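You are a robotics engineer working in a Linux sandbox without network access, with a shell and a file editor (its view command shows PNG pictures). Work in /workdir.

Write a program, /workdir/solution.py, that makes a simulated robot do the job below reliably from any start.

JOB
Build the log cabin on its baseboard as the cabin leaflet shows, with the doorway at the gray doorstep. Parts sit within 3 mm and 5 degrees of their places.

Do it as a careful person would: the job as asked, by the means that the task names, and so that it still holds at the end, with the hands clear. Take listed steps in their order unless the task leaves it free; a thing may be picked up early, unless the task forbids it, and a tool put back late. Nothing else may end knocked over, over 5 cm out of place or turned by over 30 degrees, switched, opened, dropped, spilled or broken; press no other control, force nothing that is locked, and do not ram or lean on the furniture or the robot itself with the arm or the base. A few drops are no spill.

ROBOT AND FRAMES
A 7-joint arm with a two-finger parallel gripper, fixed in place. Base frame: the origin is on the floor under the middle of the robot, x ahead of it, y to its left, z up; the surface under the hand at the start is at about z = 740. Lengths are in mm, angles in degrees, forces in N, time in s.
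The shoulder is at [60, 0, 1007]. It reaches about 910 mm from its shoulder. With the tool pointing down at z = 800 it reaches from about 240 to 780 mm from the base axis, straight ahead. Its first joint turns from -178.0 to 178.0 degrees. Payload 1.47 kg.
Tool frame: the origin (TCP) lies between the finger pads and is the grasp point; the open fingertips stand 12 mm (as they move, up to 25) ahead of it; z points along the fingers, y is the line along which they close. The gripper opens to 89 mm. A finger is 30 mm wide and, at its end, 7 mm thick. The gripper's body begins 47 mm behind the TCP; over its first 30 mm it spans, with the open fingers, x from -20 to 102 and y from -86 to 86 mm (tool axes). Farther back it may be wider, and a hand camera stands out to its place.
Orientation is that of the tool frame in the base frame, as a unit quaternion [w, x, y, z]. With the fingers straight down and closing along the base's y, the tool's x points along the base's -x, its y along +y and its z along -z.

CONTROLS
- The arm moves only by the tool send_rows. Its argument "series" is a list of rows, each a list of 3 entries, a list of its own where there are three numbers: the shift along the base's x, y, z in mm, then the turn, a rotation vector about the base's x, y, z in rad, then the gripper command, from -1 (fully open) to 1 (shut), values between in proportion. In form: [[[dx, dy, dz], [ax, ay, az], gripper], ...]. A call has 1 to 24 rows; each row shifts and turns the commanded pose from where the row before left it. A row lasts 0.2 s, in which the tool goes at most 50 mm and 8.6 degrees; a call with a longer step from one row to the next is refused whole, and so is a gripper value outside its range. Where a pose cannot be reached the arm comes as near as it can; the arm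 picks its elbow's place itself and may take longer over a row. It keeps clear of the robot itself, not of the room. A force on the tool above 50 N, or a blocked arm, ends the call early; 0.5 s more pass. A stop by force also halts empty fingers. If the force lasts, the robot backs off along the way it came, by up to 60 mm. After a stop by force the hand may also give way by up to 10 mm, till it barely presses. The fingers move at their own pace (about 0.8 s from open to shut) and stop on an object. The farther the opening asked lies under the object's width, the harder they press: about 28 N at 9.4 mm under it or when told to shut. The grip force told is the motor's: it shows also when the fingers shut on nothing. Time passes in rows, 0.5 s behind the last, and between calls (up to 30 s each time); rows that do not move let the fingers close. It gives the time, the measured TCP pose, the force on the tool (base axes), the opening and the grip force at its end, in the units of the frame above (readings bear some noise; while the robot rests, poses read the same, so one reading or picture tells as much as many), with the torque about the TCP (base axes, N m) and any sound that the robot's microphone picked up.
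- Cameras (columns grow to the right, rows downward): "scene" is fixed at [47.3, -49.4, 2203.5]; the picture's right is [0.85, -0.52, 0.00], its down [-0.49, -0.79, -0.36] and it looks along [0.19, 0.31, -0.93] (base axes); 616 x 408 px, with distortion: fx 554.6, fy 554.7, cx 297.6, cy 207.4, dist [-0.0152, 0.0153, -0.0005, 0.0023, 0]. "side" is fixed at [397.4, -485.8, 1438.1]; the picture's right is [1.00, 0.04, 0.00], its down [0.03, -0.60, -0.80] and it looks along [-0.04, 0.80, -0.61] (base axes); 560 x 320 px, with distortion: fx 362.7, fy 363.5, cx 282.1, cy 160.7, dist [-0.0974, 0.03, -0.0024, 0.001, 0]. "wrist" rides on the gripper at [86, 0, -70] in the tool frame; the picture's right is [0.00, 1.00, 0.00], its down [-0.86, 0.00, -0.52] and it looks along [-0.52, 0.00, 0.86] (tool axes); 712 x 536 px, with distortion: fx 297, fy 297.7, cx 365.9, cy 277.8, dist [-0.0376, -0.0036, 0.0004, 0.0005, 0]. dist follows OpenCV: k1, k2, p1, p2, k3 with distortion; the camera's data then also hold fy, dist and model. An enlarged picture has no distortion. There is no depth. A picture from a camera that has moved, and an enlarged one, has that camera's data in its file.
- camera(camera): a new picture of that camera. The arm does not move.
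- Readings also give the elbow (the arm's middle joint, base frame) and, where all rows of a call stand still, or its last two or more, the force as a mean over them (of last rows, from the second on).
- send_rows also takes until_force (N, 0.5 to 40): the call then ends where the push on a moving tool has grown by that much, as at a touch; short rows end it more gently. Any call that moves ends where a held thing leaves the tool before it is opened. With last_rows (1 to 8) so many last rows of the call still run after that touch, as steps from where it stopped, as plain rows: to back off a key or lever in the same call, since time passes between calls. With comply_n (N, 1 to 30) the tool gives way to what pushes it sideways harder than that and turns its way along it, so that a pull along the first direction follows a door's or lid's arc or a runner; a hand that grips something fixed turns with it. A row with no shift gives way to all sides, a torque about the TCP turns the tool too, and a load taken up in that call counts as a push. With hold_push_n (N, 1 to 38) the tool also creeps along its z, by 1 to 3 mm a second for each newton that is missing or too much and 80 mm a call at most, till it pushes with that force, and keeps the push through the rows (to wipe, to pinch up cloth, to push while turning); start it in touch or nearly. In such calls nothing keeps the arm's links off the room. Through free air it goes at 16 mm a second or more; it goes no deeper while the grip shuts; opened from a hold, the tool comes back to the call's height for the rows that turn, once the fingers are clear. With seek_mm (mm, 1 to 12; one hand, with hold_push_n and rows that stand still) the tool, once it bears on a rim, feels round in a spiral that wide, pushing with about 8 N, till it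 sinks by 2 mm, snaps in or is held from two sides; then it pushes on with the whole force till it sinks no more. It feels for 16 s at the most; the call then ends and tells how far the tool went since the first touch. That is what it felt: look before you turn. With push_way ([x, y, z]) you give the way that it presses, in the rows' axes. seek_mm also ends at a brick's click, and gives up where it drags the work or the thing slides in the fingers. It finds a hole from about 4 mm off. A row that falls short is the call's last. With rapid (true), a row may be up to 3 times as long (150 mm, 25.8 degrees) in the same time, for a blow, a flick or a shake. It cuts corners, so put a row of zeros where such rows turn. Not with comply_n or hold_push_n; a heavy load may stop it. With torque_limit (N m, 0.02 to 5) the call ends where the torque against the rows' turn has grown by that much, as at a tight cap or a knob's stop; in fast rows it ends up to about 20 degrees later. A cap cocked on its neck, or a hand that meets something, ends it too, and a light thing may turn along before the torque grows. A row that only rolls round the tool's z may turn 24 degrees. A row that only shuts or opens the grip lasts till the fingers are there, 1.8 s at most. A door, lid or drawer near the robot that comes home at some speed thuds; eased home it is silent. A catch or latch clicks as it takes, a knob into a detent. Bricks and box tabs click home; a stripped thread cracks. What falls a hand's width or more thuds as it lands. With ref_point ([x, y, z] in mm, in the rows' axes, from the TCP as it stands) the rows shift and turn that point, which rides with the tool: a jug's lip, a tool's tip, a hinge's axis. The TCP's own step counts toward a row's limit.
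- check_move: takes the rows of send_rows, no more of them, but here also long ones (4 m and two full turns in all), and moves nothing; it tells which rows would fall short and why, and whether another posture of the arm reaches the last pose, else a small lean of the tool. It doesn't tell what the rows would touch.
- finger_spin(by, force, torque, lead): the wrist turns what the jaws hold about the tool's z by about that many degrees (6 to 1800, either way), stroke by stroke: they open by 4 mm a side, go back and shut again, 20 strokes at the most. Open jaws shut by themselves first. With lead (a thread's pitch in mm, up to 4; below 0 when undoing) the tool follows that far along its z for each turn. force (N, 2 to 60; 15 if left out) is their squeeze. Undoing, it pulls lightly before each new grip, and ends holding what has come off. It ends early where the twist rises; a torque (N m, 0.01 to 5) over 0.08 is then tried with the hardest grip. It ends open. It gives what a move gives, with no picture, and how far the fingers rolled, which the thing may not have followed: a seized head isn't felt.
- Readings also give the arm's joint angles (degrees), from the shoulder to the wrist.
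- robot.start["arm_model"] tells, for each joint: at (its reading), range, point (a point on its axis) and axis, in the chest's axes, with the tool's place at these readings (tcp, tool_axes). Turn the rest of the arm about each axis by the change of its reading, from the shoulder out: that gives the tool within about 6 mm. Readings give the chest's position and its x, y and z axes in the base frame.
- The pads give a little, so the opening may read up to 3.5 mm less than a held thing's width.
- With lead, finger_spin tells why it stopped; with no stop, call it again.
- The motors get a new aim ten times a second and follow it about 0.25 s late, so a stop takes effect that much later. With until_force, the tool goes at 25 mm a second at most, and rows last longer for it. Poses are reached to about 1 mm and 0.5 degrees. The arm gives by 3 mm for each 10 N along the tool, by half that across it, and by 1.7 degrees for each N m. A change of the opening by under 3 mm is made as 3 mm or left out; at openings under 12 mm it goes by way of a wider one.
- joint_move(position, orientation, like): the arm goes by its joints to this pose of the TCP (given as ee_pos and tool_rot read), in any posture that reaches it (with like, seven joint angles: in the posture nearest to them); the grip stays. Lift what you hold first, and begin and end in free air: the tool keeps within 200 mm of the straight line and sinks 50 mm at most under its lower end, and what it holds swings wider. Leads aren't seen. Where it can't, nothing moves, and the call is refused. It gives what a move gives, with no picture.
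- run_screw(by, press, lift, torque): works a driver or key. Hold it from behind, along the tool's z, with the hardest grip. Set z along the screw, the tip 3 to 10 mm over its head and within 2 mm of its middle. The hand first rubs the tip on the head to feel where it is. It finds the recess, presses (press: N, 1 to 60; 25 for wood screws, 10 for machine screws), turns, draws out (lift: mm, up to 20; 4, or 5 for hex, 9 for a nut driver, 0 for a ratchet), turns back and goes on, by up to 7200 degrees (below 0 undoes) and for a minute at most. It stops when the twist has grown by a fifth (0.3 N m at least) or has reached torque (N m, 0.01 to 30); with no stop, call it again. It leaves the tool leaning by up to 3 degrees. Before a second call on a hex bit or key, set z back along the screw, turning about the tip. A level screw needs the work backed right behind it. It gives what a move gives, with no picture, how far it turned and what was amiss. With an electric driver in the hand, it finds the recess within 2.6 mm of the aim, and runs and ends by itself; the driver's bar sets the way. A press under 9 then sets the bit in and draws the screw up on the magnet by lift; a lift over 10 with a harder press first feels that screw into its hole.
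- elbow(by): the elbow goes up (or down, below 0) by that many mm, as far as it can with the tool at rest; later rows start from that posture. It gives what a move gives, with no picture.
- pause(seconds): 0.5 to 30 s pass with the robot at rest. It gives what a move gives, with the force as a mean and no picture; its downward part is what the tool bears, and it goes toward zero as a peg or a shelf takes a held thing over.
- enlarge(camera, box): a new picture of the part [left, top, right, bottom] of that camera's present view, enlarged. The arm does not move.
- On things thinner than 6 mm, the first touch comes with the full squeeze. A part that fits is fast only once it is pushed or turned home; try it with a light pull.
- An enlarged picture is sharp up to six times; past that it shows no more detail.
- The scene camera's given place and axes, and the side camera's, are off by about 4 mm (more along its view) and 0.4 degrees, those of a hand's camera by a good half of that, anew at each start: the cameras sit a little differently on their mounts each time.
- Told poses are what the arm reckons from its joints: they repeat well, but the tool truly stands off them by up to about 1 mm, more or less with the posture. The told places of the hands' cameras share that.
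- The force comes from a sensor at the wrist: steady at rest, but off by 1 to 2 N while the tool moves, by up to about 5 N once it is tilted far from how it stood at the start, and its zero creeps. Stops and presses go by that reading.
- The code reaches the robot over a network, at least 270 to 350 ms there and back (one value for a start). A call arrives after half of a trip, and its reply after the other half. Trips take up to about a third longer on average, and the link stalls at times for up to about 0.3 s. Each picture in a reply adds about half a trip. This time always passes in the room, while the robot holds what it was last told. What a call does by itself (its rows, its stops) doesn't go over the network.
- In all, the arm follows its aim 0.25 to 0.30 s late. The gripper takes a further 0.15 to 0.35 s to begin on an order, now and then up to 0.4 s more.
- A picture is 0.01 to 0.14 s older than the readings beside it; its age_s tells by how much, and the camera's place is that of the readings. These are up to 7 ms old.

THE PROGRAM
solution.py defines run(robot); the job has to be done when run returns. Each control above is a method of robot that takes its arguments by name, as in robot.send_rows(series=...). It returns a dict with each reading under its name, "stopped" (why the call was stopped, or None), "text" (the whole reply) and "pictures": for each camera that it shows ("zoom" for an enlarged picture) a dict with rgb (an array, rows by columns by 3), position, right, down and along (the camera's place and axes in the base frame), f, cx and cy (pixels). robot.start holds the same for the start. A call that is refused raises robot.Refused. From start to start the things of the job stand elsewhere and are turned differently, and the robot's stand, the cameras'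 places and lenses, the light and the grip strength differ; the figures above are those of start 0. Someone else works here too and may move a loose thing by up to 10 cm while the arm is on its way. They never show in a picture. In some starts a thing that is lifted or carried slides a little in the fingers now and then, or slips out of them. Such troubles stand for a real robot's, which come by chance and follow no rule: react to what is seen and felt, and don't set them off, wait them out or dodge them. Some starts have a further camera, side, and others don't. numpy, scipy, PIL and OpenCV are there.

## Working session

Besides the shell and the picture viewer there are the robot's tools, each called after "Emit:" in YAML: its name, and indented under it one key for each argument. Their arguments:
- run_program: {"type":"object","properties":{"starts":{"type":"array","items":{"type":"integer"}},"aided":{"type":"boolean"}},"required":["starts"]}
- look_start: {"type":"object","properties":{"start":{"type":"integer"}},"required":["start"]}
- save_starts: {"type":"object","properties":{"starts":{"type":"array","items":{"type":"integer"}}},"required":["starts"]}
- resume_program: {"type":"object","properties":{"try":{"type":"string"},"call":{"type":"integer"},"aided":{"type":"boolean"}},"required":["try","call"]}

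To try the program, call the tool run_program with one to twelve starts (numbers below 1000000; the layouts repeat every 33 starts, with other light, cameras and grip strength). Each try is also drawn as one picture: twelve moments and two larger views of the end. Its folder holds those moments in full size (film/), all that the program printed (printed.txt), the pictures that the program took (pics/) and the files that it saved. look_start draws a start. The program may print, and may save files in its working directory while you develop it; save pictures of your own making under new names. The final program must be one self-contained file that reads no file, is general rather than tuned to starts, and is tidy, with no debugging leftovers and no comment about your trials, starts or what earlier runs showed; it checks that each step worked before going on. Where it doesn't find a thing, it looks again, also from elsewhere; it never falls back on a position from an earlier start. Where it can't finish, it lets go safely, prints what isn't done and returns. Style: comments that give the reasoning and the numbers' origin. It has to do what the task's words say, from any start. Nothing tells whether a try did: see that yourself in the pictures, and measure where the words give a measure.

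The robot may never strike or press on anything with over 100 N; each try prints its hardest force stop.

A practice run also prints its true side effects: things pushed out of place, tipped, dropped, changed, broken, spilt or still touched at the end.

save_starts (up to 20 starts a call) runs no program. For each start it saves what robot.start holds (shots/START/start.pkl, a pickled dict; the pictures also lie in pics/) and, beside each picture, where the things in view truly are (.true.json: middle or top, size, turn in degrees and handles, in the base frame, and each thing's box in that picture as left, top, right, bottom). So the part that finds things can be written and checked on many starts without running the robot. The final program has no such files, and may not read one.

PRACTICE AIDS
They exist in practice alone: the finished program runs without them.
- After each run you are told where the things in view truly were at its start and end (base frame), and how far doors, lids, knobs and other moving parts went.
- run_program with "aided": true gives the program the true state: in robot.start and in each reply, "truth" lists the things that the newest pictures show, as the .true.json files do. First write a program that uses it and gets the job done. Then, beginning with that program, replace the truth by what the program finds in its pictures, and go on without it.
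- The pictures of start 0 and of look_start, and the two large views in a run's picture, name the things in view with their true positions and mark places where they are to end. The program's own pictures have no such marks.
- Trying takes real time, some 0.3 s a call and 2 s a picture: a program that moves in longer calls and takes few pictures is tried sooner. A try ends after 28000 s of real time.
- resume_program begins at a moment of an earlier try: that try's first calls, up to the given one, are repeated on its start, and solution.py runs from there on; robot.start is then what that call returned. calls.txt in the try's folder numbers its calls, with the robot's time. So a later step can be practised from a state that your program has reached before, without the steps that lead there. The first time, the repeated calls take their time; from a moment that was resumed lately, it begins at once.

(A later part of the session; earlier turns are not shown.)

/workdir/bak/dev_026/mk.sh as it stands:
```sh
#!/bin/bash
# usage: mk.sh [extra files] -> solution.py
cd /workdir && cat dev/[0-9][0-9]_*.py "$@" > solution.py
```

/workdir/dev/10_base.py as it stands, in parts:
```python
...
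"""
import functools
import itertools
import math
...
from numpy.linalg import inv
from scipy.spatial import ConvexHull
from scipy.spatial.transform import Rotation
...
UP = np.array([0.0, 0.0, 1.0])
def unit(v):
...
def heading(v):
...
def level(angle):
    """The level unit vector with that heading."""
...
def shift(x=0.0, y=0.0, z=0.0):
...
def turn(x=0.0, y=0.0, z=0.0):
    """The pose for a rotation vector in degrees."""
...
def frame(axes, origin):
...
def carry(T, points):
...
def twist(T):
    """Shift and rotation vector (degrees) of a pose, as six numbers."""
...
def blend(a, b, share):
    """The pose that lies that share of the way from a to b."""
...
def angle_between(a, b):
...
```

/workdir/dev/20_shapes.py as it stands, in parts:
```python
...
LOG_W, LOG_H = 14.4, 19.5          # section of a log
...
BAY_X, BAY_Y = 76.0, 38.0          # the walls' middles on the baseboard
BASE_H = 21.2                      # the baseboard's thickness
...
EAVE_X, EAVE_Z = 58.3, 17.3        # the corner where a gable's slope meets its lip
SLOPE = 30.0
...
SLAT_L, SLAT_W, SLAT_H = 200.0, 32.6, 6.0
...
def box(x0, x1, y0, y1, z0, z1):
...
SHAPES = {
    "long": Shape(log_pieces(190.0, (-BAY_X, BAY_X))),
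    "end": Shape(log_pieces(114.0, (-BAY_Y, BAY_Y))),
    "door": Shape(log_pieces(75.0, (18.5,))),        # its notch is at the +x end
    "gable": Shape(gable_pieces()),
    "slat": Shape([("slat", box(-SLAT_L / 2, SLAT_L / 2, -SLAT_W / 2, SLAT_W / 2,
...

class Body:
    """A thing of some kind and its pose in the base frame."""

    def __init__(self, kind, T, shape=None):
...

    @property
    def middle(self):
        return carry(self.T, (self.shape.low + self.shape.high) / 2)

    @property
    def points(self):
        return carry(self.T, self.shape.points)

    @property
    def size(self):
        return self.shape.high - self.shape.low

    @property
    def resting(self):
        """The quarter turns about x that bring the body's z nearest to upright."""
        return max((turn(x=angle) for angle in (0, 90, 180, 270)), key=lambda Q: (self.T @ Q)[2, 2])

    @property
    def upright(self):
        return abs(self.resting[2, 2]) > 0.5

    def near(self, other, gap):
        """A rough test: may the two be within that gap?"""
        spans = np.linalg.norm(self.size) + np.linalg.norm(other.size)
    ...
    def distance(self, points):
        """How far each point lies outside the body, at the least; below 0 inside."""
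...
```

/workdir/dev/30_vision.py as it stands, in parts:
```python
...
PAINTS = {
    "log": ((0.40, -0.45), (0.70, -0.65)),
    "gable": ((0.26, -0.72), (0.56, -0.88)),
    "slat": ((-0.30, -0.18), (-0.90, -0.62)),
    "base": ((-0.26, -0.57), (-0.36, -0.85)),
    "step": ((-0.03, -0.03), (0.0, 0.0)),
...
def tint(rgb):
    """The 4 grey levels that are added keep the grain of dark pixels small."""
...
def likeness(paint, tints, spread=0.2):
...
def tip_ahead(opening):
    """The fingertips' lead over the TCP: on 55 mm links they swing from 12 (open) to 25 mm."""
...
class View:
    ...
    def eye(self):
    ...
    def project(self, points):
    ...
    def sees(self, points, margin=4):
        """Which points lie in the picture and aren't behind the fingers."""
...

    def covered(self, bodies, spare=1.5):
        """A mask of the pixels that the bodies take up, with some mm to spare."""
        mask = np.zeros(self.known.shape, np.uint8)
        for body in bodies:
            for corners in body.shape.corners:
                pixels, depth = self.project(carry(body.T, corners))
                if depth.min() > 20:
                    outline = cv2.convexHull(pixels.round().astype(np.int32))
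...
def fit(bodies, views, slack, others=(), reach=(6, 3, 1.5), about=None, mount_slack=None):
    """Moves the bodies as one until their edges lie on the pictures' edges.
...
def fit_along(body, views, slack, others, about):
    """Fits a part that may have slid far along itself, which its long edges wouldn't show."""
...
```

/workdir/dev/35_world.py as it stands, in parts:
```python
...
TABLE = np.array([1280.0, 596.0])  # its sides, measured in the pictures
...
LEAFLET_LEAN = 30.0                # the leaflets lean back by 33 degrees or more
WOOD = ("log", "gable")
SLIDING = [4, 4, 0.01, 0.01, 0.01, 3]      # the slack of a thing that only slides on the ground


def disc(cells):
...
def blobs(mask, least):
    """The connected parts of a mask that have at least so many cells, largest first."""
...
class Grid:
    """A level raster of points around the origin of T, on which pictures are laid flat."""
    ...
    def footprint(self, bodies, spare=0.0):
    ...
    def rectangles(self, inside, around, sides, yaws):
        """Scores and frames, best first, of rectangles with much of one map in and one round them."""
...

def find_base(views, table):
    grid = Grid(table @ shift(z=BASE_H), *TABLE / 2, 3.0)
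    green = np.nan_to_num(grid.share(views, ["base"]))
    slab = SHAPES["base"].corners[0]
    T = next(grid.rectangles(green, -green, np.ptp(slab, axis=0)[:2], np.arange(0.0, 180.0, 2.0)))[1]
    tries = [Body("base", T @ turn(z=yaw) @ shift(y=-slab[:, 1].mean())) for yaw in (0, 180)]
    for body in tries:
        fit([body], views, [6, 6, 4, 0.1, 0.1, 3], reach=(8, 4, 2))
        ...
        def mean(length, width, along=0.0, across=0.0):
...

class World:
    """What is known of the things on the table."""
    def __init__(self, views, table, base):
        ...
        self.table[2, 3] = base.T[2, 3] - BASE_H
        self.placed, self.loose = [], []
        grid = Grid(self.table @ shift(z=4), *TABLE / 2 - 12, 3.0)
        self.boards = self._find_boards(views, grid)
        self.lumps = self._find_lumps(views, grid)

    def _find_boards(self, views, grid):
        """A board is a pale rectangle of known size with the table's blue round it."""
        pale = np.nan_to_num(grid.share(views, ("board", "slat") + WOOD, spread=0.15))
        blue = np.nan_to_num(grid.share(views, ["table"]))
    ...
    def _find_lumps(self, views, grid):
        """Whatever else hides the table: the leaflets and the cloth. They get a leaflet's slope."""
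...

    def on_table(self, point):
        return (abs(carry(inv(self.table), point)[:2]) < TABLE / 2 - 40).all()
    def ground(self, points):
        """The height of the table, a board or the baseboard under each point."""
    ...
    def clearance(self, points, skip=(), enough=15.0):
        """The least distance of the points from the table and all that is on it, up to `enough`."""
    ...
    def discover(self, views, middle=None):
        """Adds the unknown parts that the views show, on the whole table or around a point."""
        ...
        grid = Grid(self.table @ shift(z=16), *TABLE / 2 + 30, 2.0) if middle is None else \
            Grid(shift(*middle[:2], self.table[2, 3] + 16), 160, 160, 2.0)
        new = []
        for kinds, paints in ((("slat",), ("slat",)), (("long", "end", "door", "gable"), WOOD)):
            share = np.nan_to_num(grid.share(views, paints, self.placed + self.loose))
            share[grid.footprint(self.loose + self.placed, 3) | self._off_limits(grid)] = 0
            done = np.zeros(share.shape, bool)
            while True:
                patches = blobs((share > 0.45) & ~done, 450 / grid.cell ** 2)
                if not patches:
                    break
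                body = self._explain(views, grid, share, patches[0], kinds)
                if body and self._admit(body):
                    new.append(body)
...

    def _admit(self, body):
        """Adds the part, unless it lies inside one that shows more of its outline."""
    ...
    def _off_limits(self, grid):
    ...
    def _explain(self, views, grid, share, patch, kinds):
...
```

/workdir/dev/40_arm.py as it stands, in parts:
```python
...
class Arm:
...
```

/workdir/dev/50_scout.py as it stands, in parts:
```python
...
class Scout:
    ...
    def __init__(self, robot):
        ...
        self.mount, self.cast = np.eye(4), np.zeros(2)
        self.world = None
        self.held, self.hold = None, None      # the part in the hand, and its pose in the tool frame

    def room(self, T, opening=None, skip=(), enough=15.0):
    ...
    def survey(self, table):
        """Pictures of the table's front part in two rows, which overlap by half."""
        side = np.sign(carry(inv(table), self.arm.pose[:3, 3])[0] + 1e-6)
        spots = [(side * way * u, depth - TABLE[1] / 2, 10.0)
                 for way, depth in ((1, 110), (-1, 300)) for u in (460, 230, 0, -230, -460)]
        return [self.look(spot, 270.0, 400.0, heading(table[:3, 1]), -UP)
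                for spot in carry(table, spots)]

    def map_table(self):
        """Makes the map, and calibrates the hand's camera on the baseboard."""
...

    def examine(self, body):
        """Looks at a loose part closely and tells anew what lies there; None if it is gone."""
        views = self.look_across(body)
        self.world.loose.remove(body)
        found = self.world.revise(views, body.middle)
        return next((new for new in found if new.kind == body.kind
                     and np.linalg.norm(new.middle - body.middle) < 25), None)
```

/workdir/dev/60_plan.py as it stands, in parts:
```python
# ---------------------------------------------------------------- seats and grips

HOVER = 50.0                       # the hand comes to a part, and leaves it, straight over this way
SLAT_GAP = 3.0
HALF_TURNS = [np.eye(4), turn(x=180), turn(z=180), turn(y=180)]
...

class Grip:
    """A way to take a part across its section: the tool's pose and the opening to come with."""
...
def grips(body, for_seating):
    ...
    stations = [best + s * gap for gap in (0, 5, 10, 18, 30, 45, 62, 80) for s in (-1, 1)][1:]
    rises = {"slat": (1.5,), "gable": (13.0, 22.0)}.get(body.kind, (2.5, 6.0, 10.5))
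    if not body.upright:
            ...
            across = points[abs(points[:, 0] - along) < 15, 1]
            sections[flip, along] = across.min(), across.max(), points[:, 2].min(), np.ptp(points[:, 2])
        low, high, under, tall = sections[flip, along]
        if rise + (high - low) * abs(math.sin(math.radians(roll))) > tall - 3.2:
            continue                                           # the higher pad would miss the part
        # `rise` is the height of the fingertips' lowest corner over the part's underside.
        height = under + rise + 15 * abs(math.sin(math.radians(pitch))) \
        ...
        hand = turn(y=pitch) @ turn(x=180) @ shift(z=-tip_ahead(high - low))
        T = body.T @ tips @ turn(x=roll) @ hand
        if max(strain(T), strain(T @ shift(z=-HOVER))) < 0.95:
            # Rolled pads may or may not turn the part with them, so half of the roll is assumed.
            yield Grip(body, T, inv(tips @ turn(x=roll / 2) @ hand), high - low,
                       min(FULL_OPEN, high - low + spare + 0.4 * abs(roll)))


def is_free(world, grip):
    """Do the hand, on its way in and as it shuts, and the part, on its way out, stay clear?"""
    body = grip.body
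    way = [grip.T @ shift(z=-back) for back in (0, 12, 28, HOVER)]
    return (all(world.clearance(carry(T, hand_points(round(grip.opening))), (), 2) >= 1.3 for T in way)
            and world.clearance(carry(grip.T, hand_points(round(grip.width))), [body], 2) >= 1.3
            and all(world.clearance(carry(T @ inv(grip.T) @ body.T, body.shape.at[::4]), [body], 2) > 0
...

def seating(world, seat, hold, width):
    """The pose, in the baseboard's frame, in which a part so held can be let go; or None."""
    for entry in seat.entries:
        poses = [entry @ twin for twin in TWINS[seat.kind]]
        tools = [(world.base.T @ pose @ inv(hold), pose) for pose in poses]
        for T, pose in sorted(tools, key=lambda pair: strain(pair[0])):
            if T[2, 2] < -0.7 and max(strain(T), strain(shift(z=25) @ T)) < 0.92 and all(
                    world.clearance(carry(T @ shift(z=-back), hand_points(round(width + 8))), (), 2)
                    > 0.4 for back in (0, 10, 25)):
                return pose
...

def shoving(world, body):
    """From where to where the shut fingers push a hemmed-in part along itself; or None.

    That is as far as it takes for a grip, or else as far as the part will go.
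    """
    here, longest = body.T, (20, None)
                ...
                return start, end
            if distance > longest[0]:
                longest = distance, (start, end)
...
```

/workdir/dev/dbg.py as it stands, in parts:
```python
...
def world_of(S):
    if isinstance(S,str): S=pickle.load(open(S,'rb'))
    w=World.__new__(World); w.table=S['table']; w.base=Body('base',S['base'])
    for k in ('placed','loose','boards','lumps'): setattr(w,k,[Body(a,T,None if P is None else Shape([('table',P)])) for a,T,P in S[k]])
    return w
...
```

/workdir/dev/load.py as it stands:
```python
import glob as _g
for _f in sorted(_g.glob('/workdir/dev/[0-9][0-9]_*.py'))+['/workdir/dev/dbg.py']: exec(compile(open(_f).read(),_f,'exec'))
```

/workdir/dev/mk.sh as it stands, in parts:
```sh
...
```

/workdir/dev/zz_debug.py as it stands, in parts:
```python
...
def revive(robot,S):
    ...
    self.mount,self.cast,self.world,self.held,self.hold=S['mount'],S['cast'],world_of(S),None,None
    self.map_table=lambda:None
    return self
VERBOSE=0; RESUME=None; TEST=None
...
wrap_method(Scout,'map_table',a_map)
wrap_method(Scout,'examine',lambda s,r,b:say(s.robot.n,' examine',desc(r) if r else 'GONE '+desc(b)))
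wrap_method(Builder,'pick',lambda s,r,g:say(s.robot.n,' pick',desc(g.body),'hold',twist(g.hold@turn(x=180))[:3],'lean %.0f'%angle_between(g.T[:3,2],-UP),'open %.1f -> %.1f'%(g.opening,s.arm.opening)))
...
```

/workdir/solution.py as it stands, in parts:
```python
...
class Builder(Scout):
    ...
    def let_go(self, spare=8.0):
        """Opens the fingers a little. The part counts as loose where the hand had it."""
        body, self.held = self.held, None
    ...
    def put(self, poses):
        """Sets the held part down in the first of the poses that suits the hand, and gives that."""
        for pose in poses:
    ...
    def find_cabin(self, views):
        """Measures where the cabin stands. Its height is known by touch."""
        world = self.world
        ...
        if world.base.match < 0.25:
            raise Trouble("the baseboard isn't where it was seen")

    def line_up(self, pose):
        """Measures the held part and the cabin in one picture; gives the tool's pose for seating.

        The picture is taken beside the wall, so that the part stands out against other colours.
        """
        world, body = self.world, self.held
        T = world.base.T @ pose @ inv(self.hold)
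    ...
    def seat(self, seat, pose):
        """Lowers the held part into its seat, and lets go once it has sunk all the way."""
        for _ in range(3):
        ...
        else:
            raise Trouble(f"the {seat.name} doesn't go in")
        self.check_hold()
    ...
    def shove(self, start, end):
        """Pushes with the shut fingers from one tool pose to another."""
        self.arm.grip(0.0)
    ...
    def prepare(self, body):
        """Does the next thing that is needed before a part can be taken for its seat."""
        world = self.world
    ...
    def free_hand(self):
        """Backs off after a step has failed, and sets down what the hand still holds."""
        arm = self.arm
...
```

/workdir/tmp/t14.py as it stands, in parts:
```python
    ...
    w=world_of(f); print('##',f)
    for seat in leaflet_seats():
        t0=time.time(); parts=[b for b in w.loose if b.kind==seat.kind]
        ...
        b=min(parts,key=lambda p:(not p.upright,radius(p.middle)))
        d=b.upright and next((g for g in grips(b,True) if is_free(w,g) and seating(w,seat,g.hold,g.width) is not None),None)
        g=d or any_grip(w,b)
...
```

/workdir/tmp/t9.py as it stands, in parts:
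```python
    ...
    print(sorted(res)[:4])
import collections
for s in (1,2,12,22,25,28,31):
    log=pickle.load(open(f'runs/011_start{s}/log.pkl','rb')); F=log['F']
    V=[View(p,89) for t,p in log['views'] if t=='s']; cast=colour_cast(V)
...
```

```bash
cd /workdir && python3 - <<'EOF'
import re
def sub(path, old, new, count=1):
    s=open(path).read()
    assert s.count(old)>=1, (path, old[:60])
    open(path,'w').write(s.replace(old,new,count))

# ---- base
sub('dev/10_base.py','import functools\n','import collections\nimport functools\n')

# ---- seats move up to the parts
s=open('dev/60_plan.py').read()
a=s.index('SLAT_GAP = 3.0'); b=s.index('class Grip:')
open('dev/60_plan.py','w').write(s[:a].rstrip('\n')+'\n\n\n'+s[b:])
sub('dev/60_plan.py','seats and grips','grips and ways')
open('dev/25_seats.py','w').write('''
# ---------------------------------------------------------------- the cabin

HALF_TURNS = [np.eye(4), turn(x=180), turn(z=180), turn(y=180)]
# The turns that leave a part alike.
TWINS = {"long": HALF_TURNS, "end": HALF_TURNS, "slat": HALF_TURNS,
         "door": HALF_TURNS[:2], "gable": HALF_TURNS[::2]}


class Seat:
    """A part's place in the cabin, as a pose in the baseboard's frame."""

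    def __init__(self, name, kind, T):
        self.name, self.kind, self.T = name, kind, T
        self.entries = [T]         # the poses in which the part may be let go
        if kind == "slat":
            # Square to the back slope the hand would be out of reach, and its lower finger would
            # land on the slat below. So a slat is let go less steep than the roof, 2 mm over it
            # and 2.5 mm too far up. It slides down to its stop by itself.
            edge = shift(y=SLAT_W / 2, z=-SLAT_H / 2)
            self.entries = [T @ shift(0, 2.5, 2.0) @ edge @ turn(x=-less) @ inv(edge)
                            for less in (7, 10, 13, 17, 21)]


def leaflet_seats():
    """The cabin leaflet's steps 2 to 10. Each course lies half a log over the one before."""
    seats = []
    for course in range(1, 8):
        z = course * LOG_H / 2
        sides = (("left", -1), ("right", 1))
        if course % 2:
            kind = "end" if course < 7 else "gable"
            parts = [(side, kind, shift(s * BAY_X, 0, z) @ turn(z=90)) for side, s in sides]
        else:
            parts = [("back", "long", shift(0, BAY_Y, z))]
            parts += [("front", "long", shift(0, -BAY_Y, z))] if course == 6 else [
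                (side, "door", shift(s * (BAY_X - 18.5), -BAY_Y, z) @ turn(z=90 - s * 90))
                for side, s in sides]
        seats += [Seat(f"{side} {NAMES[kind]} of course {course}", kind, T)
                  for side, kind, T in parts]
    eave = shift(0, -EAVE_X, 3 * LOG_H + EAVE_Z) @ turn(x=SLOPE)
    return seats + [Seat(f"{row} {side} roof slat", "slat",
                         turn(z=yaw) @ eave @ shift(y=(k + 0.5) * SLAT_W, z=SLAT_H / 2))
                    for k, row in enumerate(("lower", "upper"))
                    for side, yaw in (("back", 180), ("front", 0))]


SEATS = leaflet_seats()

''')
sub('dev/20_shapes.py','''

class Body:''','''NAMES = {"long": "long log", "end": "end log", "door": "doorway log", "gable": "gable",
         "slat": "roof slat"}


class Body:''')
sub('dev/20_shapes.py','''    @property
    def middle(self):''','''    @property
    def name(self):
        return NAMES[self.kind]

    @property
    def middle(self):''')

# ---- covered: by paint
sub('dev/30_vision.py','''    def covered(self, bodies, spare=1.5):
        """A mask of the pixels that the bodies take up, with some mm to spare."""
        mask = np.zeros(self.known.shape, np.uint8)
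        for body in bodies:
            for corners in body.shape.corners:
                pixels, depth = self.project(carry(body.T, corners))
                if depth.min() > 20:''','''    def covered(self, bodies, spare=1.5, paints=tuple(PAINTS)):
        """A mask of the pixels that the bodies' pieces in those paints take up, with mm to spare."""
        mask = np.zeros(self.known.shape, np.uint8)
        for body in bodies:
            for paint, corners in zip(body.shape.paints, body.shape.corners):
                pixels, depth = self.project(carry(body.T, corners))
                if paint in paints and depth.min() > 20:''')

# ---- world
W='dev/35_world.py'
sub(W,'''        self.placed, self.loose = [], []
        grid = Grid(self.table @ shift(z=4), *TABLE / 2 - 12, 3.0)
        self.boards = self._find_boards(views, grid)
        self.lumps = self._find_lumps(views, grid)

    def _find_boards(self, views, grid):
        """A board is a pale rectangle of known size with the table's blue round it."""
''','''        self.placed, self.loose = [], []       # the placed parts are in the order of SEATS
        self.misses = []                       # tool poses at which a grip has failed
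        self.grid = Grid(self.table @ shift(z=4), *TABLE / 2 - 12, 3.0)
        self.boards = self._find_boards(views, self.grid)
        self.lumps = self._find_lumps(views, self.grid)

    def _find_boards(self, views, grid):
        """A board is a pale rectangle of known size with the table's blue round it."""
''')
sub(W,'''    def on_table(self, point):''','''    @property
    def wanted(self):
        return collections.Counter(seat.kind for seat in SEATS[len(self.placed):])

    @property
    def missing(self):
        return self.wanted - collections.Counter(body.kind for body in self.loose)

    @property
    def surplus(self):
        return collections.Counter(body.kind for body in self.loose) - self.wanted

    def on_base(self, body):
        slab = self.base.shape.corners[0]
        local = carry(inv(self.base.T), body.middle)[:2]
        return ((local > slab.min(0)[:2]) & (local < slab.max(0)[:2])).all()

    def raised(self, body):
        """Does the part lie on others? A board's edge or a rail lifts it by 9 mm at most."""
        under = body.middle[2] - abs(body.resting[:3, 2]) @ body.size / 2
        return under > self.ground(body.middle[None])[0] + 11

    def on_table(self, point):''')
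sub(W,'''            Grid(shift(*middle[:2], self.table[2, 3] + 16), 160, 160, 2.0)
        new = []
        for kinds, paints in ((("slat",), ("slat",)), (("long", "end", "door", "gable"), WOOD)):
            share = np.nan_to_num(grid.share(views, paints, self.placed + self.loose))
            share[grid.footprint(self.loose + self.placed, 3) | self._off_limits(grid)] = 0
            done = np.zeros(share.shape, bool)
            while True:
                patches = blobs((share > 0.45) & ~done, 450 / grid.cell ** 2)
                if not patches:
                    break
                body = self._explain(views, grid, share, patches[0], kinds)
                if body and self._admit(body):''','''            Grid(shift(*middle[:2], self.table[2, 3] + 16), 220, 220, 2.0)
        # Paint that runs out of the pictures could be taken for a shorter part.
        seen = np.any([view.sees(grid.points) for view in views], axis=0).astype(np.uint8)
        rim = cv2.erode(seen, disc(5), borderValue=0) == 0
        new = []
        for paints in (("slat",), WOOD):
            kinds = [kind for kind in self.wanted if SHAPES[kind].paints[0] in paints]
            share = np.nan_to_num(grid.share(views, paints, self.placed + self.loose))
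            share[grid.footprint(self.loose + self.placed, 3) | self._off_limits(grid)] = 0
            done = np.zeros(share.shape, bool)
            while kinds:
                patches = blobs((share > 0.45) & ~done, 450 / grid.cell ** 2)
                if not patches:
                    break
                whole = not rim[patches[0]].any()
                body = whole and self._explain(views, grid, share, patches[0], kinds)
                if body and self.admit(body):''')
sub(W,'def _admit(self, body):','def admit(self, body):')
s=open(W).read().rstrip('\n')+'''

    def start_afresh(self, views):
        """Finds the cabin, the boards and the loose parts anew, in pictures of the whole table."""
        here = [body.T for body in self.cabin]
        tries = []
        for T in [self.base.T] + base_guesses(views, self.table):
            for body, start in zip(self.cabin, here):
                body.T = T @ inv(here[0]) @ start
            fit(self.cabin, views, SLIDING, reach=(8, 4, 2))
            tries.append((self.base.match, [body.T for body in self.cabin]))
        # The old place wins a tie, as a roof may hide the doorstep that tells front from back.
        best = max(tries, key=lambda item: item[0] + 0.1 * (item is tries[0]))
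        for body, T in zip(self.cabin, best[1]):
            body.T = T
        self.boards = max(self._find_boards(views, self.grid), self.boards, key=len)
        self.loose = []
        self.discover(views)

    def search(self, views, kind):
        """Adds a part that lies in any pose, as one that has fallen on the cabin or on others."""
        T = likeliest_pose(*self._votes(views, SHAPES[kind].paints[0]), SHAPES[kind])
        if T is None:
            return
        T = self.table @ T
        close = [view for view in views if view.sees(T[:3, 3], 20)]
        # The votes tell neither a log's roll nor at which end a doorway log's notch is.
        across = unit(np.cross(UP, T[:3, 0]))
        level_roll = frame(np.c_[T[:3, 0], across, np.cross(T[:3, 0], across)], T[:3, 3])
        tries = [Body(kind, T)] if kind in ("gable", "slat") else [
            Body(kind, level_roll @ turn(z=flip) @ turn(x=roll)) for roll in (0, 90, 45, -45)
            for flip in ((0, 180) if kind == "door" else (0,))]
        for body in tries:
            fit_along(body, close, [5, 5, 5, 0.3, 5, 5], self.cabin + self.loose, None)
            self.refit(body, close)
        best = max(tries, key=lambda body: body.match)
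        if best.match > 0.35:
            self.admit(best)

    def _votes(self, views, paint):
        """Cells over the table, in its frame, and how much the pictures speak for a part in each.

        A picture votes for a cell where it shows the paint and no known thing explains that, and
        against it where it shows something else and no known thing may be hiding the cell.
        """
        cells = np.stack(np.meshgrid(np.arange(-TABLE[0] / 2, TABLE[0] / 2, CELL),
                                     np.arange(-TABLE[1] / 2 - 40, TABLE[1] / 4, CELL),
                                     np.arange(-CELL / 2, 170, CELL), indexing="ij"), -1)
        points = carry(self.table, cells.reshape(-1, 3))
        votes = np.zeros(len(points))
        known = self.cabin + self.loose
        for view in views:
            rgb = cv2.GaussianBlur(view.rgb, (0, 0), 1.0)
            like = likeness(paint, tint(rgb) - view.cast) > 0.35
            unsure = like | (rgb.max(2) < 40) | (view.covered(known, 1.5, WOOD + ("slat",)) > 0)
            fresh = like & (view.covered(known, 2.5, WOOD if paint in WOOD else (paint,)) == 0)
            seen = view.sees(points)
            column, row = view.project(points[seen])[0].round().astype(int).T
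            votes[seen] += np.where(fresh, 1.0, np.where(unsure, 0.0, -1.5))[row, column]
        hopeful = np.flatnonzero(votes > -1)
        for body in self.things + self.lumps:
            votes[hopeful[body.distance(points[hopeful]) < -1]] = -3
        votes[points[:, 2] < self.table[2, 3]] = -3
        return cells, votes.clip(-3).reshape(cells.shape[:3])

'''
open(W,'w').write(s)
sub(W,'''def find_base(views, table):
    grid = Grid(table @ shift(z=BASE_H), *TABLE / 2, 3.0)
    green = np.nan_to_num(grid.share(views, ["base"]))
    slab = SHAPES["base"].corners[0]
    T = next(grid.rectangles(green, -green, np.ptp(slab, axis=0)[:2], np.arange(0.0, 180.0, 2.0)))[1]
    tries = [Body("base", T @ turn(z=yaw) @ shift(y=-slab[:, 1].mean())) for yaw in (0, 180)]
''','''def base_guesses(views, table):
    """The two poses of the baseboard that fit the best green rectangle."""
    grid = Grid(table @ shift(z=BASE_H), *TABLE / 2, 3.0)
    green = np.nan_to_num(grid.share(views, ["base"]))
    slab = SHAPES["base"].corners[0]
    T = next(grid.rectangles(green, -green, np.ptp(slab, axis=0)[:2], np.arange(0.0, 180.0, 2.0)))[1]
    return [T @ turn(z=yaw) @ shift(y=-slab[:, 1].mean()) for yaw in (0, 180)]


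def find_base(views, table):
    tries = [Body("base", T) for T in base_guesses(views, table)]
''')
sub(W,'''class World:''','''def likeliest_pose(cells, votes, shape):
    """The pose in which a part covers the most votes, or None: the best of many tries breed."""
    seeds = np.flatnonzero(votes >= 2)
    if len(seeds) < 20:
        return None
    random = np.random.default_rng(0)
    inner = random.uniform(shape.low, shape.high, (400, 3))
    inner = inner[Body("", np.eye(4), shape).distance(inner) < -1][:120]
    weights = votes.flat[seeds] ** 3
    turns = Rotation.from_quat(random.normal(size=(20000, 4)))
    places = (cells.reshape(-1, 3)[random.choice(seeds, len(turns), p=weights / weights.sum())]
              - turns.apply(random.choice(inner, len(turns))))
    for spread in 8 * 0.85 ** np.arange(14):
        points = places[:, None] + inner @ turns.as_matrix().transpose(0, 2, 1)
        index = np.moveaxis((points - cells[0, 0, 0]) / CELL, -1, 0)
        order = np.argsort(-map_coordinates(votes, index, order=1, cval=-3).mean(1))
        best = frame(turns[order[0]].as_matrix(), places[order[0]])
        parents = order[:200].repeat(20)
        noise = random.normal(0, spread, (len(parents), 6)) * [2, 0.6, 0.6, 3, 0.8, 0.8]
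        places = places[parents] + turns[parents].apply(noise[:, :3])
        turns = turns[parents] * Rotation.from_rotvec(noise[:, 3:], degrees=True)
    return best


class World:''')
sub(W,'''WOOD = ("log", "gable")
''','''WOOD = ("log", "gable")
CELL = 4.0                         # of the lattice in which fallen parts are sought
''')
sub('dev/10_base.py','from scipy.spatial import ConvexHull','from scipy.ndimage import map_coordinates\nfrom scipy.spatial import ConvexHull')

# ---- grips
P='dev/60_plan.py'
sub(P,'''{"slat": (1.5,), "gable"''','''{"slat": (1.5, 2.5), "gable"''')
sub(P,'''        if rise + (high - low) * abs(math.sin(math.radians(roll))) > tall - 3.2:
            continue                                           # the higher pad would miss the part
''','')
sub(P,'''            sections[flip, along] = across.min(), across.max(), points[:, 2].min(), np.ptp(points[:, 2])
        low, high, under, tall = sections[flip, along]''','''            sections[flip, along] = across.min(), across.max(), points[:, 2].min()
        low, high, under = sections[flip, along]''')
sub(P,'''        T = body.T @ tips @ turn(x=roll) @ hand
        if max(strain(T), strain(T @ shift(z=-HOVER))) < 0.95:
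''','''        T = body.T @ tips @ turn(x=roll) @ hand
        # Each pad has to reach 3 mm down a side of the part.
        x, y, z = carry(inv(T) @ body.T, body.shape.at).T
        pinched = y[(abs(x) < 14) & (z < tip_ahead(high - low) - 3)]
        if (min(pinched.max(initial=0), -pinched.min(initial=0)) > (high - low) / 2 - 2
                and max(strain(T), strain(T @ shift(z=-HOVER))) < 0.95):
''')
sub(P,'''    body = grip.body
    way = [grip.T''','''    body = grip.body
    if any(abs(twist(inv(miss) @ grip.T)).max() < 8 for miss in world.misses):
        return False
    way = [grip.T''')
sub(P,'''def shoving(world, body):''','''def nudging(place, body):
    """From where to where the shut fingers' narrow side pushes a slat along the roof to its place."""
    off = body.middle - place[:3, 3]
    way = place[:3, 0] * np.sign(off @ place[:3, 0])
    end = min((shift(*place[:3, 3] + (SLAT_L / 2 + 15) * way + (tip_ahead(0) - 4) * UP)
               @ upright_hand(heading(way) + yaw) for yaw in (0, 180)), key=strain)
    return shift(*(off @ way + 6) * way) @ end, end


def shoving(world, body):''')

# ---- scout
S='dev/50_scout.py'
sub(S,'''        self.world = None
''','''        self.world = None
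        self.surveys = 0
''')
sub(S,'''        """Pictures of the table's front part in two rows, which overlap by half."""
        side = np.sign(carry(inv(table), self.arm.pose[:3, 3])[0] + 1e-6)
''','''        """Pictures of the table's front part in two rows, which overlap by half.

        Each new survey looks from other places than the last.
        """
        sight = unit(0.2 * min(self.surveys, 1) * level(137.0 * self.surveys) - UP)
        self.surveys += 1
        side = np.sign(carry(inv(table), self.arm.pose[:3, 3])[0] + 1e-6)
''')
sub(S,'''heading(table[:3, 1]), -UP)
                for spot in carry(table, spots)]
''','''heading(table[:3, 1]), sight)
                for spot in carry(table, spots)]

    def look_round(self):
        """Pictures of the cabin from above and from four sides."""
        middle = carry(self.world.base.T, [0, 0, 40])
        ahead = heading(self.world.table[:3, 1])
        return [self.look(middle, 170.0, 290.0, ahead, unit(slant * level(ahead + way) - UP))
                for slant, way in ((0.5, 90), (0.5, 0), (0.5, -90), (0.4, 180), (0, 0))]
''')
s=open(S).read(); a=s.index('    def examine(self, body):')
open(S,'w').write(s[:a]+'''    def examine(self, body):
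        """Looks at a loose part closely and tells anew what lies there."""
        world, views, middle = self.world, self.look_across(body), body.middle
        fallen = world.on_base(body) or world.raised(body)
        world.loose.remove(body)
        if fallen:
            world.refit(body, views)
            if body.match > 0.35 and world.admit(body):
                return body
        for new in world.revise(views, middle):
            if new.kind == body.kind and np.linalg.norm(new.middle - middle) < 25:
                return new
        raise Trouble(f"the {body.name} isn't where it was seen")

    def take_stock(self):
        """Surveys the table anew, and searches for the parts that are then still missing."""
        world = self.world
        views = self.survey(world.table)
        world.start_afresh(views)
        if not (world.missing or world.surplus):
            return
        views += self.look_round()
        # Of a kind that there are too many of, some may be pieces of the missing part.
        world.loose = [body for body in world.loose if body.kind not in world.surplus
                       or body.match > 0.6 and not world.on_base(body) and not world.raised(body)]
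        for kind in list(world.missing.elements()):
            world.search(views, kind)
        world.discover(views)

''')
EOF
grep -n "def fit_along" -A10 dev/30_vision.py
```

```text
233:def fit_along(body, views, slack, others, about):
234-    """Fits a part that may have slid far along itself, which its long edges wouldn't show."""
235-    start, tries = body.T, []
236-    for slide in (0, -7, 7, -14, 14, -21, 21, -28, 28):
237-        body.T = start @ shift(x=slide)
238-        fit([body], views, slack, others, (5, 2.5, 1.2), about)
239-        tries.append((body.match - 0.001 * abs(slide), body.T))
240-    body.match, body.T = max(tries, key=lambda pair: pair[0])
241-
242-
243-def _slopes(edges, T):
```

```bash
cd /workdir && cat > dev/70_build.py <<'EOF'
# ---------------------------------------------------------------- handling the parts

def surroundings(body, spare):
    low, high = body.shape.low - spare, body.shape.high + spare
    return carry(body.T, box(low[0], high[0], low[1], high[1], low[2], high[2]))


class Handler(Scout):
    """Picks parts up, sets them down and pushes them."""

    def pick(self, grip):
        body, arm = grip.body, self.arm
        arm.grip(grip.opening)
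        self.travel(grip.T @ shift(z=-HOVER))
        # A last look, as someone may have moved the part while the arm was on its way.
        seen = body.T
        fit_along(body, [self.shot(surroundings(body, 30))], SLIDING,
                  self.world.cabin + self.world.loose, shift(*body.middle))
        if body.match < 0.25 or abs(body.points - carry(seen, body.shape.points)).max() > 5:
            body.T = seen
            raise Trouble(f"the {body.name} isn't where it was seen")
        T = body.T @ inv(seen) @ grip.T
        self.world.misses.append(T)                # till the part is seen to come along
        self.go(T @ shift(z=-28))
        self.go(T, step=4.0, until_force=5)
        arm.grip(0.0)
        # The pads give, so that the opening reads up to 3.5 mm less than the width.
        if not grip.width - 4.5 < arm.opening < grip.opening - 3.5:
            raise Trouble(f"the fingers shut to {arm.opening:.0f} mm on the {body.name}")
        self.world.loose.remove(body)
        self.held, self.hold, self.width, body.aloft = body, grip.hold, arm.opening, True
        # The part may be caught under another, so the first of the way is felt.
        self.go(T @ shift(z=-8), step=4.0, until_force=8)
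        self.go(T @ shift(z=-HOVER), step=15.0)
        self.check_hold()
        self.world.misses.pop()

    def check_hold(self):
        if self.arm.opening < self.width - 4:
            raise Trouble(f"the {self.held.name} slipped out")

    def let_go(self, spare=8.0):
        """Opens the fingers a little. The part counts as loose where the hand had it."""
        body, self.held = self.held, None
        body.T, body.aloft = self.arm.pose @ self.hold, False
        self.world.loose.append(body)
        self.arm.grip(min(FULL_OPEN, self.width + spare + 1))
        return body

    def withdraw(self):
        T = self.arm.aim
        self.go(T @ shift(z=-8), step=8.0)
        self.go(T @ shift(z=-HOVER))

    def put(self, poses):
        """Sets the held part down in the first of the poses that suits the hand, and gives that."""
        for pose in poses:
            T = pose @ inv(self.hold)
            way = [shift(z=3) @ T @ shift(z=-back) for back in (0, 20, HOVER)]
            hand = hand_points(round(self.width + 11))
            if all(strain(P) < 0.8 and self.world.clearance(carry(P, hand), (), 2) > 1.3 for P in way):
                break
        else:
            raise Trouble(f"there is no room to set the {self.held.name} down")
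        self.travel(shift(z=30) @ T)
        self.check_hold()
        # A part that has slid in the fingers may land early.
        if not self.arm.move(shift(z=8) @ T, step=4.0, until_force=4):
            self.arm.move(shift(z=-6) @ T, step=1.5, until_force=4)
        self.check_hold()
        self.let_go(10.0)
        self.arm.settle()
        self.withdraw()
        return pose

    def shove(self, start, end):
        """Pushes with the shut fingers from one tool pose to another."""
        self.arm.grip(0.0)
        self.travel(start @ shift(z=-HOVER))
        self.go(start @ shift(z=-25))
        self.go(start, step=4.0, until_force=5)
        self.arm.move(end, step=3.0, until_force=6)
        self.go(shift(*8 * unit((start - end)[:3, 3])) @ self.arm.aim, step=4.0)
        self.withdraw()

    def free_hand(self):
        """Backs off after a step has failed, and sets down what the hand still holds."""
        arm = self.arm
        arm.settle()
        if self.held and arm.opening < self.width - 4:
            self.held = None
        if not self.held and arm.asked == 0 and arm.opening > 4:
            arm.grip(min(FULL_OPEN, arm.opening + 9))
        if self.room(arm.pose, enough=20.0) < 20:
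            arm.move(arm.aim @ shift(z=-40), step=5.0, until_force=15)
        if self.held:
            self.put(free_spots(self.world, self.held))


# ---------------------------------------------------------------- building

def share_of_tolerance(off):
    """A misfit as a share of the 3 mm and 5 degrees that the job allows."""
    return max(np.linalg.norm(off[:3]) / 3.0, np.linalg.norm(off[3:]) / 5.0)


class Builder(Handler):
    """Sets the parts into the cabin, one seat after the other."""

    def find_cabin(self, views, trust=1.0):
        """Measures where the cabin stands. Its height is known by touch."""
        world, before = self.world, self.world.base.T
        fit(world.cabin, views, [3, 3, 0.01, 0.01, 0.01, 0.7],
            world.loose + [self.held] * bool(self.held), (4, 2, 1.2))
        seen = world.base.T
        if world.base.match < 0.25:
            trust = 0.0
        elif np.linalg.norm((seen - before)[:3, 3]) > 2.5:
            trust = 1.0                            # that is no error of measurement
        for body in world.cabin:
            body.T = blend(before, seen, trust) @ inv(seen) @ body.T
        if not trust:
            raise Trouble("the baseboard isn't where it was seen")

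    def line_up(self, pose):
        """Measures the held part and the cabin in one picture; gives the tool's pose for seating.

        For that a part is held beside its wall, and a slat past the roof's end, so that it
        stands out against other colours.
        """
        world, body = self.world, self.held
        place = world.base.T @ pose
        T = place @ inv(self.hold)
        axis, gap, away = (0, 32, T[:3, 0]) if body.kind == "slat" else (
            1, 38, (place - world.base.T)[:3, 3])
        aside = gap * unit(place[:3, axis] * [1, 1, 0]) * np.sign(place[:3, axis] @ away)
        self.travel(eased(shift(*aside + 70 * UP) @ T))
        self.check_hold()
        view = self.shot(carry(self.arm.aim, box(-20, 130, -85, 85, 80, 80)))
        self.check_hold()
        body.T = view.tool @ self.hold
        # This one slanting view puts the cabin some 0.5 mm too far off, so it counts by half.
        self.find_cabin([view], 0.5)
        # The pads leave the part free only to slide and swivel between them.
        give, pads = 0.3 if body.kind == "slat" else 1.0, view.tool @ shift(z=15)
        before = body.T
        fit_along(body, [view], [5, 0.5, give, 0.2, 1.5 * give, 0.3], world.cabin, pads)
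        self.hold = inv(view.tool) @ body.T
        # One picture can't well tell a large slide from a swivel. A new grip settles that.
        if body.match < 0.3 or abs(twist(inv(pads) @ body.T @ inv(before) @ pads)).max() > 3:
            raise Trouble(f"the {body.name} has slid in the fingers")
        return world.base.T @ pose @ inv(self.hold)

    def set_in(self, seat, pose):
        """Lowers the held part into its seat, and lets go once it has sunk all the way."""
        # The notches have 0.7 mm of play. Later tries aim by that much to either side.
        for aside in (0, 0, 0.7, -0.7):
            T = self.line_up(pose)
            along, _, up = (self.world.base.T @ pose)[:3, :3].T
            T, up = shift(*aside * along) @ T, up * np.sign(up[2])
            self.go(shift(*26 * up) @ T, shift(*13 * up) @ T, step=25.0)
            # A slat isn't pressed down, which would twist it out of the fingers.
            depth = 0 if seat.kind == "slat" else 4
            touched = self.arm.move(shift(*-depth * up) @ T, step=1.2, until_force=4)
            self.check_hold()
            # A log whose notch has missed stays 4.9 mm high.
            if (self.arm.pose - T)[:3, 3] @ up < 2.6 and (touched or not depth):
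                body = self.let_go()
                self.withdraw()
                return body
            self.go(shift(*26 * up) @ T, step=10.0)
        raise Trouble(f"the {seat.name} doesn't go in")

    def misfit(self, body, seat):
        """Looks at a part in the cabin; gives how far it is off its seat, along its own axes."""
        world = self.world
        views = self.look_across(body)
        self.find_cabin(views)
        place = min((world.base.T @ seat.T @ twin for twin in TWINS[seat.kind]),
                    key=lambda T: np.linalg.norm(T - body.T))
        body.T, slack = place, [3, 3, 3, 0.3, 2, 2]
        if seat.kind == "slat":
            fit_along(body, views, slack, world.cabin, None)
        else:
            fit([body], views, slack, world.cabin, (5, 2.5, 1.2))
        if body.match < 0.4:
            world.loose.remove(body)
            raise Trouble(f"the {seat.name} isn't to be seen in its seat")
        return twist(inv(place) @ body.T)

    def accept(self, body, seat):
        """Counts the part as built in if it is seen in its seat. A slat is pushed along to it."""
        world = self.world
        off = self.misfit(body, seat)
        for _ in range(3):
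            if seat.kind == "slat" and abs(off[0]) > 1.5 and share_of_tolerance(off) > 0.65 \
                    and share_of_tolerance(off * [0, 1, 1, 1, 1, 1]) < 1:
                self.shove(*nudging(world.base.T @ seat.T, body))
                off = self.misfit(body, seat)
        # The measurement is good to about 0.5 mm, a sixth of the tolerance.
        if share_of_tolerance(off) > 0.83:
            return False
        world.loose.remove(body)
        world.placed.append(body)
        if seat.kind != "slat":
            body.T = world.base.T @ seat.T
        return True

    def prepare(self, body):
        """Does the next thing that is needed before a part can be taken for its seat."""
        world = self.world
        grip = any_grip(world, body)
        way = None if grip else shoving(world, body)
        if not (grip or way) and world.on_base(body) and world.placed:
            # It has fallen where the walls shut it in, so the newest part comes off again.
            world.loose.append(world.placed.pop())
            return self.prepare(world.loose[-1])
        if way:
            self.shove(*way)
        elif not grip:
            raise Trouble(f"the {body.name} can't be gripped")
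        elif body.upright:
            self.pick(grip)
            self.put(free_spots(world, body))
        else:
            self.pick(grip)
            pose = self.put(ledge_spots(world, body))
            if body.kind == "gable":
                self.shove(*righting(pose))

    def advance(self):
        """Fills the next seat, or does one thing that is needed first."""
        world = self.world
        seat = SEATS[len(world.placed)]
        # Whatever lies loose on the baseboard or on other parts is in the way, and goes first.
        strays = [body for body in world.loose if world.on_base(body)]
        parts = strays or [body for body in world.loose if body.kind == seat.kind]
        if not parts:
            raise Trouble(f"no {NAMES[seat.kind]} is to be seen")
        body = self.examine(min(parts, key=lambda part: (
            not world.raised(part), not part.upright, radius(part.middle))))
        if body.kind != seat.kind or len(strays) > 1:
            return self.prepare(body)
        if strays and is_near(world, body, seat) and self.accept(body, seat):
            return None
        for grip in grips(body, for_seating=True) if body.upright else ():
            pose = seating(world, seat, grip) if is_free(world, grip) else None
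            if pose is not None:
                self.pick(grip)
                return self.accept(self.set_in(seat, pose), seat)
        return self.prepare(body)

    def build(self):
        """Works through the seats. After a trouble the hand is freed and the map made good."""
        rounds, troubles = collections.Counter(), collections.Counter()
        shaken = False
        while self.step < len(SEATS):
            step = self.step
            rounds[step] += 1
            if rounds[step] > 30 or troubles[step] > 9:
                raise Trouble(f"the {SEATS[step].name} couldn't be set in")
            try:
                if self.world is None:
                    self.map_table()
                elif shaken:
                    self.free_hand()
                    if self.world.missing or self.world.surplus or troubles[step] % 3 == 0:
                        self.take_stock()
                shaken = False
                self.advance()
            except (Trouble, self.robot.Refused) as trouble:
                print(f"at the {SEATS[step].name}: {trouble}")
                troubles[step] += 1
                shaken = True

    @property
    def step(self):
        return len(self.world.placed) if self.world else 0


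def run(robot):
    builder = Builder(robot)
    try:
        builder.build()
    except Trouble as trouble:
        print(f"Not finished: {trouble}.")
EOF
python3 - <<'EOF'
def sub(path, old, new, count=1):
    s=open(path).read()
    assert s.count(old)>=1, (path, old[:60])
    open(path,'w').write(s.replace(old,new,count))
P='/workdir/dev/60_plan.py'
sub(P,'''def seating(world, seat, hold, width):
    """The pose, in the baseboard's frame, in which a part so held can be let go; or None."""
''','''def is_near(world, body, seat):
    """Does the part lie in its seat, or a slat at least in line with it?"""
    offs = [twist(inv(world.base.T @ seat.T @ twin) @ body.T) for twin in TWINS[seat.kind]]
    return any((abs(off) < [30 if seat.kind == "slat" else 4, 4, 4, 10, 5, 5]).all() for off in offs)


def seating(world, seat, grip):
    """The pose, in the baseboard's frame, in which a part so gripped can be let go; or None."""
''')
sub(P,'''pose @ inv(hold), pose) for pose in poses]''','''pose @ inv(grip.hold), pose) for pose in poses]''')
sub(P,'''                    world.clearance(carry(T @ shift(z=-back), hand_points(round(width + 8))), (), 2)
                    > 0.4 for back in (0, 10, 25)):''','''                    world.clearance(carry(T @ shift(z=-back), hand), [grip.body], 2) > 0.4
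                    for back in (0, 10, 25)):''')
sub(P,'''    for entry in seat.entries:
''','''    hand = hand_points(round(grip.width + 8))
    for entry in seat.entries:
''')
sub(P,'''    That is as far as it takes for a grip, or else as far as the part will go.
    """''','''    That is as far as it takes for a grip, or else, off the baseboard, as far as the part will go.
    """''')
sub(P,'''            if distance > longest[0]:''','''            if distance > longest[0] and not world.on_base(body):''')
D='/workdir/dev/zz_debug.py'
s=open(D).read()
a=s.index("wrap_method(Scout,'examine'")
s=s[:a]+'''wrap_method(Scout,'examine',lambda s,r,b:say(s.robot.n,' examine',desc(r)))
wrap_method(Handler,'pick',lambda s,r,g:say(s.robot.n,' pick',desc(g.body),'hold',twist(g.hold@turn(x=180))[:3],'lean %.0f'%angle_between(g.T[:3,2],-UP),'open %.1f -> %.1f'%(g.opening,s.arm.opening)))
wrap_method(Handler,'put',lambda s,r,p:say(s.robot.n,' put',desc(s.world.loose[-1])))
wrap_method(Handler,'shove',lambda s,r,a,b:say(s.robot.n,' shove',a[:3,3],b[:3,3]))
_stock=Scout.take_stock
def take_stock(self):
    pickle.dump(state(self),open('k%04d.pkl'%self.robot.n,'wb')); say(self.robot.n,' stock: missing',dict(self.world.missing),'surplus',dict(self.world.surplus))
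    _stock(self); w=self.world
    say(self.robot.n,' stock done: missing',dict(w.missing),'surplus',dict(w.surplus),[desc(b) for b in w.loose if w.on_base(b) or w.raised(b)])
Scout.take_stock=take_stock
_send=Arm.send
def send(self,poses,**k):
    j0=self.readings['joint angles']; s0=self.stance
    r=_send(self,poses,**k)
    if r and 'short' in r: say('   short: from',s0,j0,'\\n   to',stance(poses[-1]),'strain %.2f'%max(map(strain,poses)),'\\n   at',self.stance,self.readings['joint angles'],self.readings['contact_force'])
    if r and 'left the tool' in r: say('   SLIP at',self.pose[:3,3],'t %.1f'%self.readings['clock'],'since grip %.1f'%(self.readings['clock']-getattr(self,'tgrip',0)),'opening',self.opening)
    if k.get('until_force')==4 and getattr(self,'target',None) is not None:
        say('   h %.1f'%(self.pose-self.target)[2,3],bool(r)); self.target=None
    return r
Arm.send=send
def a_grip(s,r,o):
    if o==0: s.tgrip=s.readings['clock']
wrap_method(Arm,'grip',a_grip)
_line_up=Builder.line_up
def line_up(self,*a):
    h,b,n=self.hold,self.world.base.T,getattr(self,'views',[None])[-1]
    try:
        self.arm.target=_line_up(self,*a); return self.arm.target
    finally:
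        if self.held and self.views[-1] is not n:
            say(self.robot.n,' line_up dhold',twist(shift(z=-15)@self.hold@inv(h)@shift(z=15)).round(2).tolist(),'m %.2f'%self.held.match,'dbase',twist(inv(b)@self.world.base.T)[[0,1,5]].round(2).tolist(),'m %.2f'%self.world.base.match)
            v=self.views[-1]; self.held.T=v.tool@self.hold
            cv2.imwrite('o%04d.jpg'%v.n,overlay(v,self.world.cabin+[self.held])[...,::-1])
Builder.line_up=line_up
def a_mis(s,r,b,seat):
    d=twist(inv(s.world.base.T@seat.T)@min((b.T@t for t in TWINS[b.kind]),key=lambda T:np.linalg.norm(T-s.world.base.T@seat.T)))
    say(s.robot.n,'==',seat.name,'off %.2f'%share_of_tolerance(r),d,'m %.2f'%b.match,'t %.0f'%s.arm.readings['clock'])
    for v in s.views[-2:]: cv2.imwrite('o%04d.jpg'%v.n,overlay(v,[b],s.world.cabin)[...,::-1])
wrap_method(Builder,'misfit',a_mis)
_advance=Builder.advance
def advance(self):
    pickle.dump(state(self),open('s%04d.pkl'%self.robot.n,'wb')); say(self.robot.n,'fetch',SEATS[self.step].name)
    return _advance(self)
Builder.advance=advance
_print=print
def print(*a,**k):
    if not k: _print('TROUBLE',*a,file=LOG,flush=True)
    _print(*a,**k)
_run=run
def run(robot):
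    try:
        if RESUME:
            import base64; b=revive(Counting(robot),pickle.loads(base64.b64decode(RESUME)))
            if TEST: TEST(b)
            else: b.build()
        elif TEST:
            b=Builder(Counting(robot)); b.map_table(); pickle.dump(state(b),open('s%04d.pkl'%b.robot.n,'wb')); TEST(b)
        else: _run(Counting(robot))
        say('END')
    except Exception: say(traceback.format_exc()); print(traceback.format_exc()[-200:])
'''
s=s.replace("w.base=Body('base',S['base'])\n","w.base=Body('base',S['base']); w.misses=[]; w.grid=Grid(w.table @ shift(z=4), *TABLE / 2 - 12, 3.0)\n")
s=s.replace("    self.map_table=lambda:None\n","    self.surveys=1\n")
open(D,'w').write(s)
sub('/workdir/dev/dbg.py',"w.base=Body('base',S['base'])\n","w.base=Body('base',S['base']); w.misses=[]; w.grid=Grid(w.table @ shift(z=4), *TABLE / 2 - 12, 3.0)\n")
EOF
sed -i 's/for seat in leaflet_seats()/for seat in SEATS/; s/seating(w,seat,g.hold,g.width)/seating(w,seat,g)/' tmp/t14.py
cat > tmp/t23.py <<'EOF'
exec(open('/workdir/dev/load.py').read())
import sys
for f in sys.argv[1:]:
    w=world_of(f); print('##',f)
    for b in w.loose:
        if b.kind=='slat': b.T=shift(z=w.table[2,3]+20-b.T[2,3])@b.T
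    for seat in SEATS[len(w.placed):]:
        b=min([b for b in w.loose if b.kind==seat.kind],key=lambda p:(not p.upright,radius(p.middle)))
        if seat.kind=='slat':
            g,pose=next(((g,seating(w,seat,g)) for g in grips(b,True) if is_free(w,g) and seating(w,seat,g) is not None),(None,None))
            if g: T=w.base.T@pose@inv(g.hold); print(seat.name,twist(g.hold@turn(x=180))[:3],'pick lean %.0f'%angle_between(g.T[:3,2],-UP),'seat lean %.0f strain %.2f'%(angle_between(T[:3,2],-UP),strain(T)),'r %.0f'%radius(T[:3,3]))
            else: print(seat.name,'NONE')
        w.loose.remove(b); w.placed.append(Body(b.kind,w.base.T@seat.T))
EOF
python3 tmp/t23.py runs/025_start1/s0067.pkl runs/025_start25/s0065.pkl tmp/w22.pkl tmp/w31.pkl tmp/w2.pkl; python3 tmp/t14.py runs/026_start28/s0069.pkl runs/026_start25/s0072.pkl
```

```text
## runs/025_start1/s0067.pkl
lower back roof slat [-12.     0.    23.01] pick lean 0 seat lean 23 strain 0.44 r 573
lower front roof slat [-12.     0.    23.01] pick lean 0 seat lean 23 strain 0.00 r 465
upper back roof slat [-12.     0.    23.01] pick lean 0 seat lean 23 strain 0.00 r 545
upper front roof slat [-12.     0.    23.01] pick lean 0 seat lean 23 strain 0.00 r 494
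## runs/025_start25/s0065.pkl
lower back roof slat [-12.     0.    23.01] pick lean 0 seat lean 17 strain 0.67 r 613
lower front roof slat [-12.     0.    23.01] pick lean 0 seat lean 23 strain 0.00 r 510
upper back roof slat [-12.     0.    23.01] pick lean 0 seat lean 23 strain 0.73 r 586
upper front roof slat [-12.     0.    23.01] pick lean 0 seat lean 23 strain 0.00 r 538
## tmp/w22.pkl
lower back roof slat [-12.     0.    23.01] pick lean 0 seat lean 23 strain 0.00 r 428
lower front roof slat [-12.     0.    23.01] pick lean 0 seat lean 23 strain 0.75 r 320
upper back roof slat [-12.     0.    23.01] pick lean 0 seat lean 23 strain 0.00 r 399
upper front roof slat [-12.     0.    23.01] pick lean 0 seat lean 23 strain 0.46 r 349
## tmp/w31.pkl
lower back roof slat [-12.     0.    23.01] pick lean 0 seat lean 13 strain 0.72 r 633
lower front roof slat [-12.     0.    23.01] pick lean 0 seat lean 23 strain 0.00 r 531
upper back roof slat [-12.     0.    23.01] pick lean 0 seat lean 17 strain 0.62 r 606
upper front roof slat [-12.     0.    23.01] pick lean 0 seat lean 23 strain 0.00 r 559
## tmp/w2.pkl
lower back roof slat [-12.     0.    23.01] pick lean 0 seat lean 23 strain 0.00 r 489
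lower front roof slat [-12.     0.    23.01] pick lean 0 seat lean 23 strain 0.00 r 396
upper back roof slat [-12.     0.    23.01] pick lean 0 seat lean 23 strain 0.00 r 464
upper front roof slat [-12.     0.    23.01] pick lean 0 seat lean 23 strain 0.00 r 419
## runs/026_start28/s0069.pkl
right doorway log of course 4 door [608.8 127.2 747.6] yaw 50.3 pitch -0.0 roll 90.0 m 0.00 r 563 grip lean 10 open 36 ledges 46 [array([ 446., -174.])] t 0.2
drag [ 14.1  -14.18   0.  ]
right gable of course 7 gable [667.6 299.9 763.5] yaw 134.8 pitch -0.0 roll 48.9 m 0.00 r 678 grip None ledges 16 [array([ 454., -171.])] t 1.8
## runs/026_start25/s0072.pkl
right gable of course 7 gable [811.5 222.7 761.6] yaw 130.4 pitch -0.1 roll 53.6 m 0.00 r 784 grip lean 26 open 38 ledges 9 [array([-134., -225.])] t 0.2
```

```bash
cd /workdir && dev/mk.sh dev/zz_debug.py && python3 -c "
import ast;ast.parse(open('solution.py').read())" && python3 -m pyflakes solution.py 2>&1 | head
```

```text
python3.13: No module named pyflakes
```

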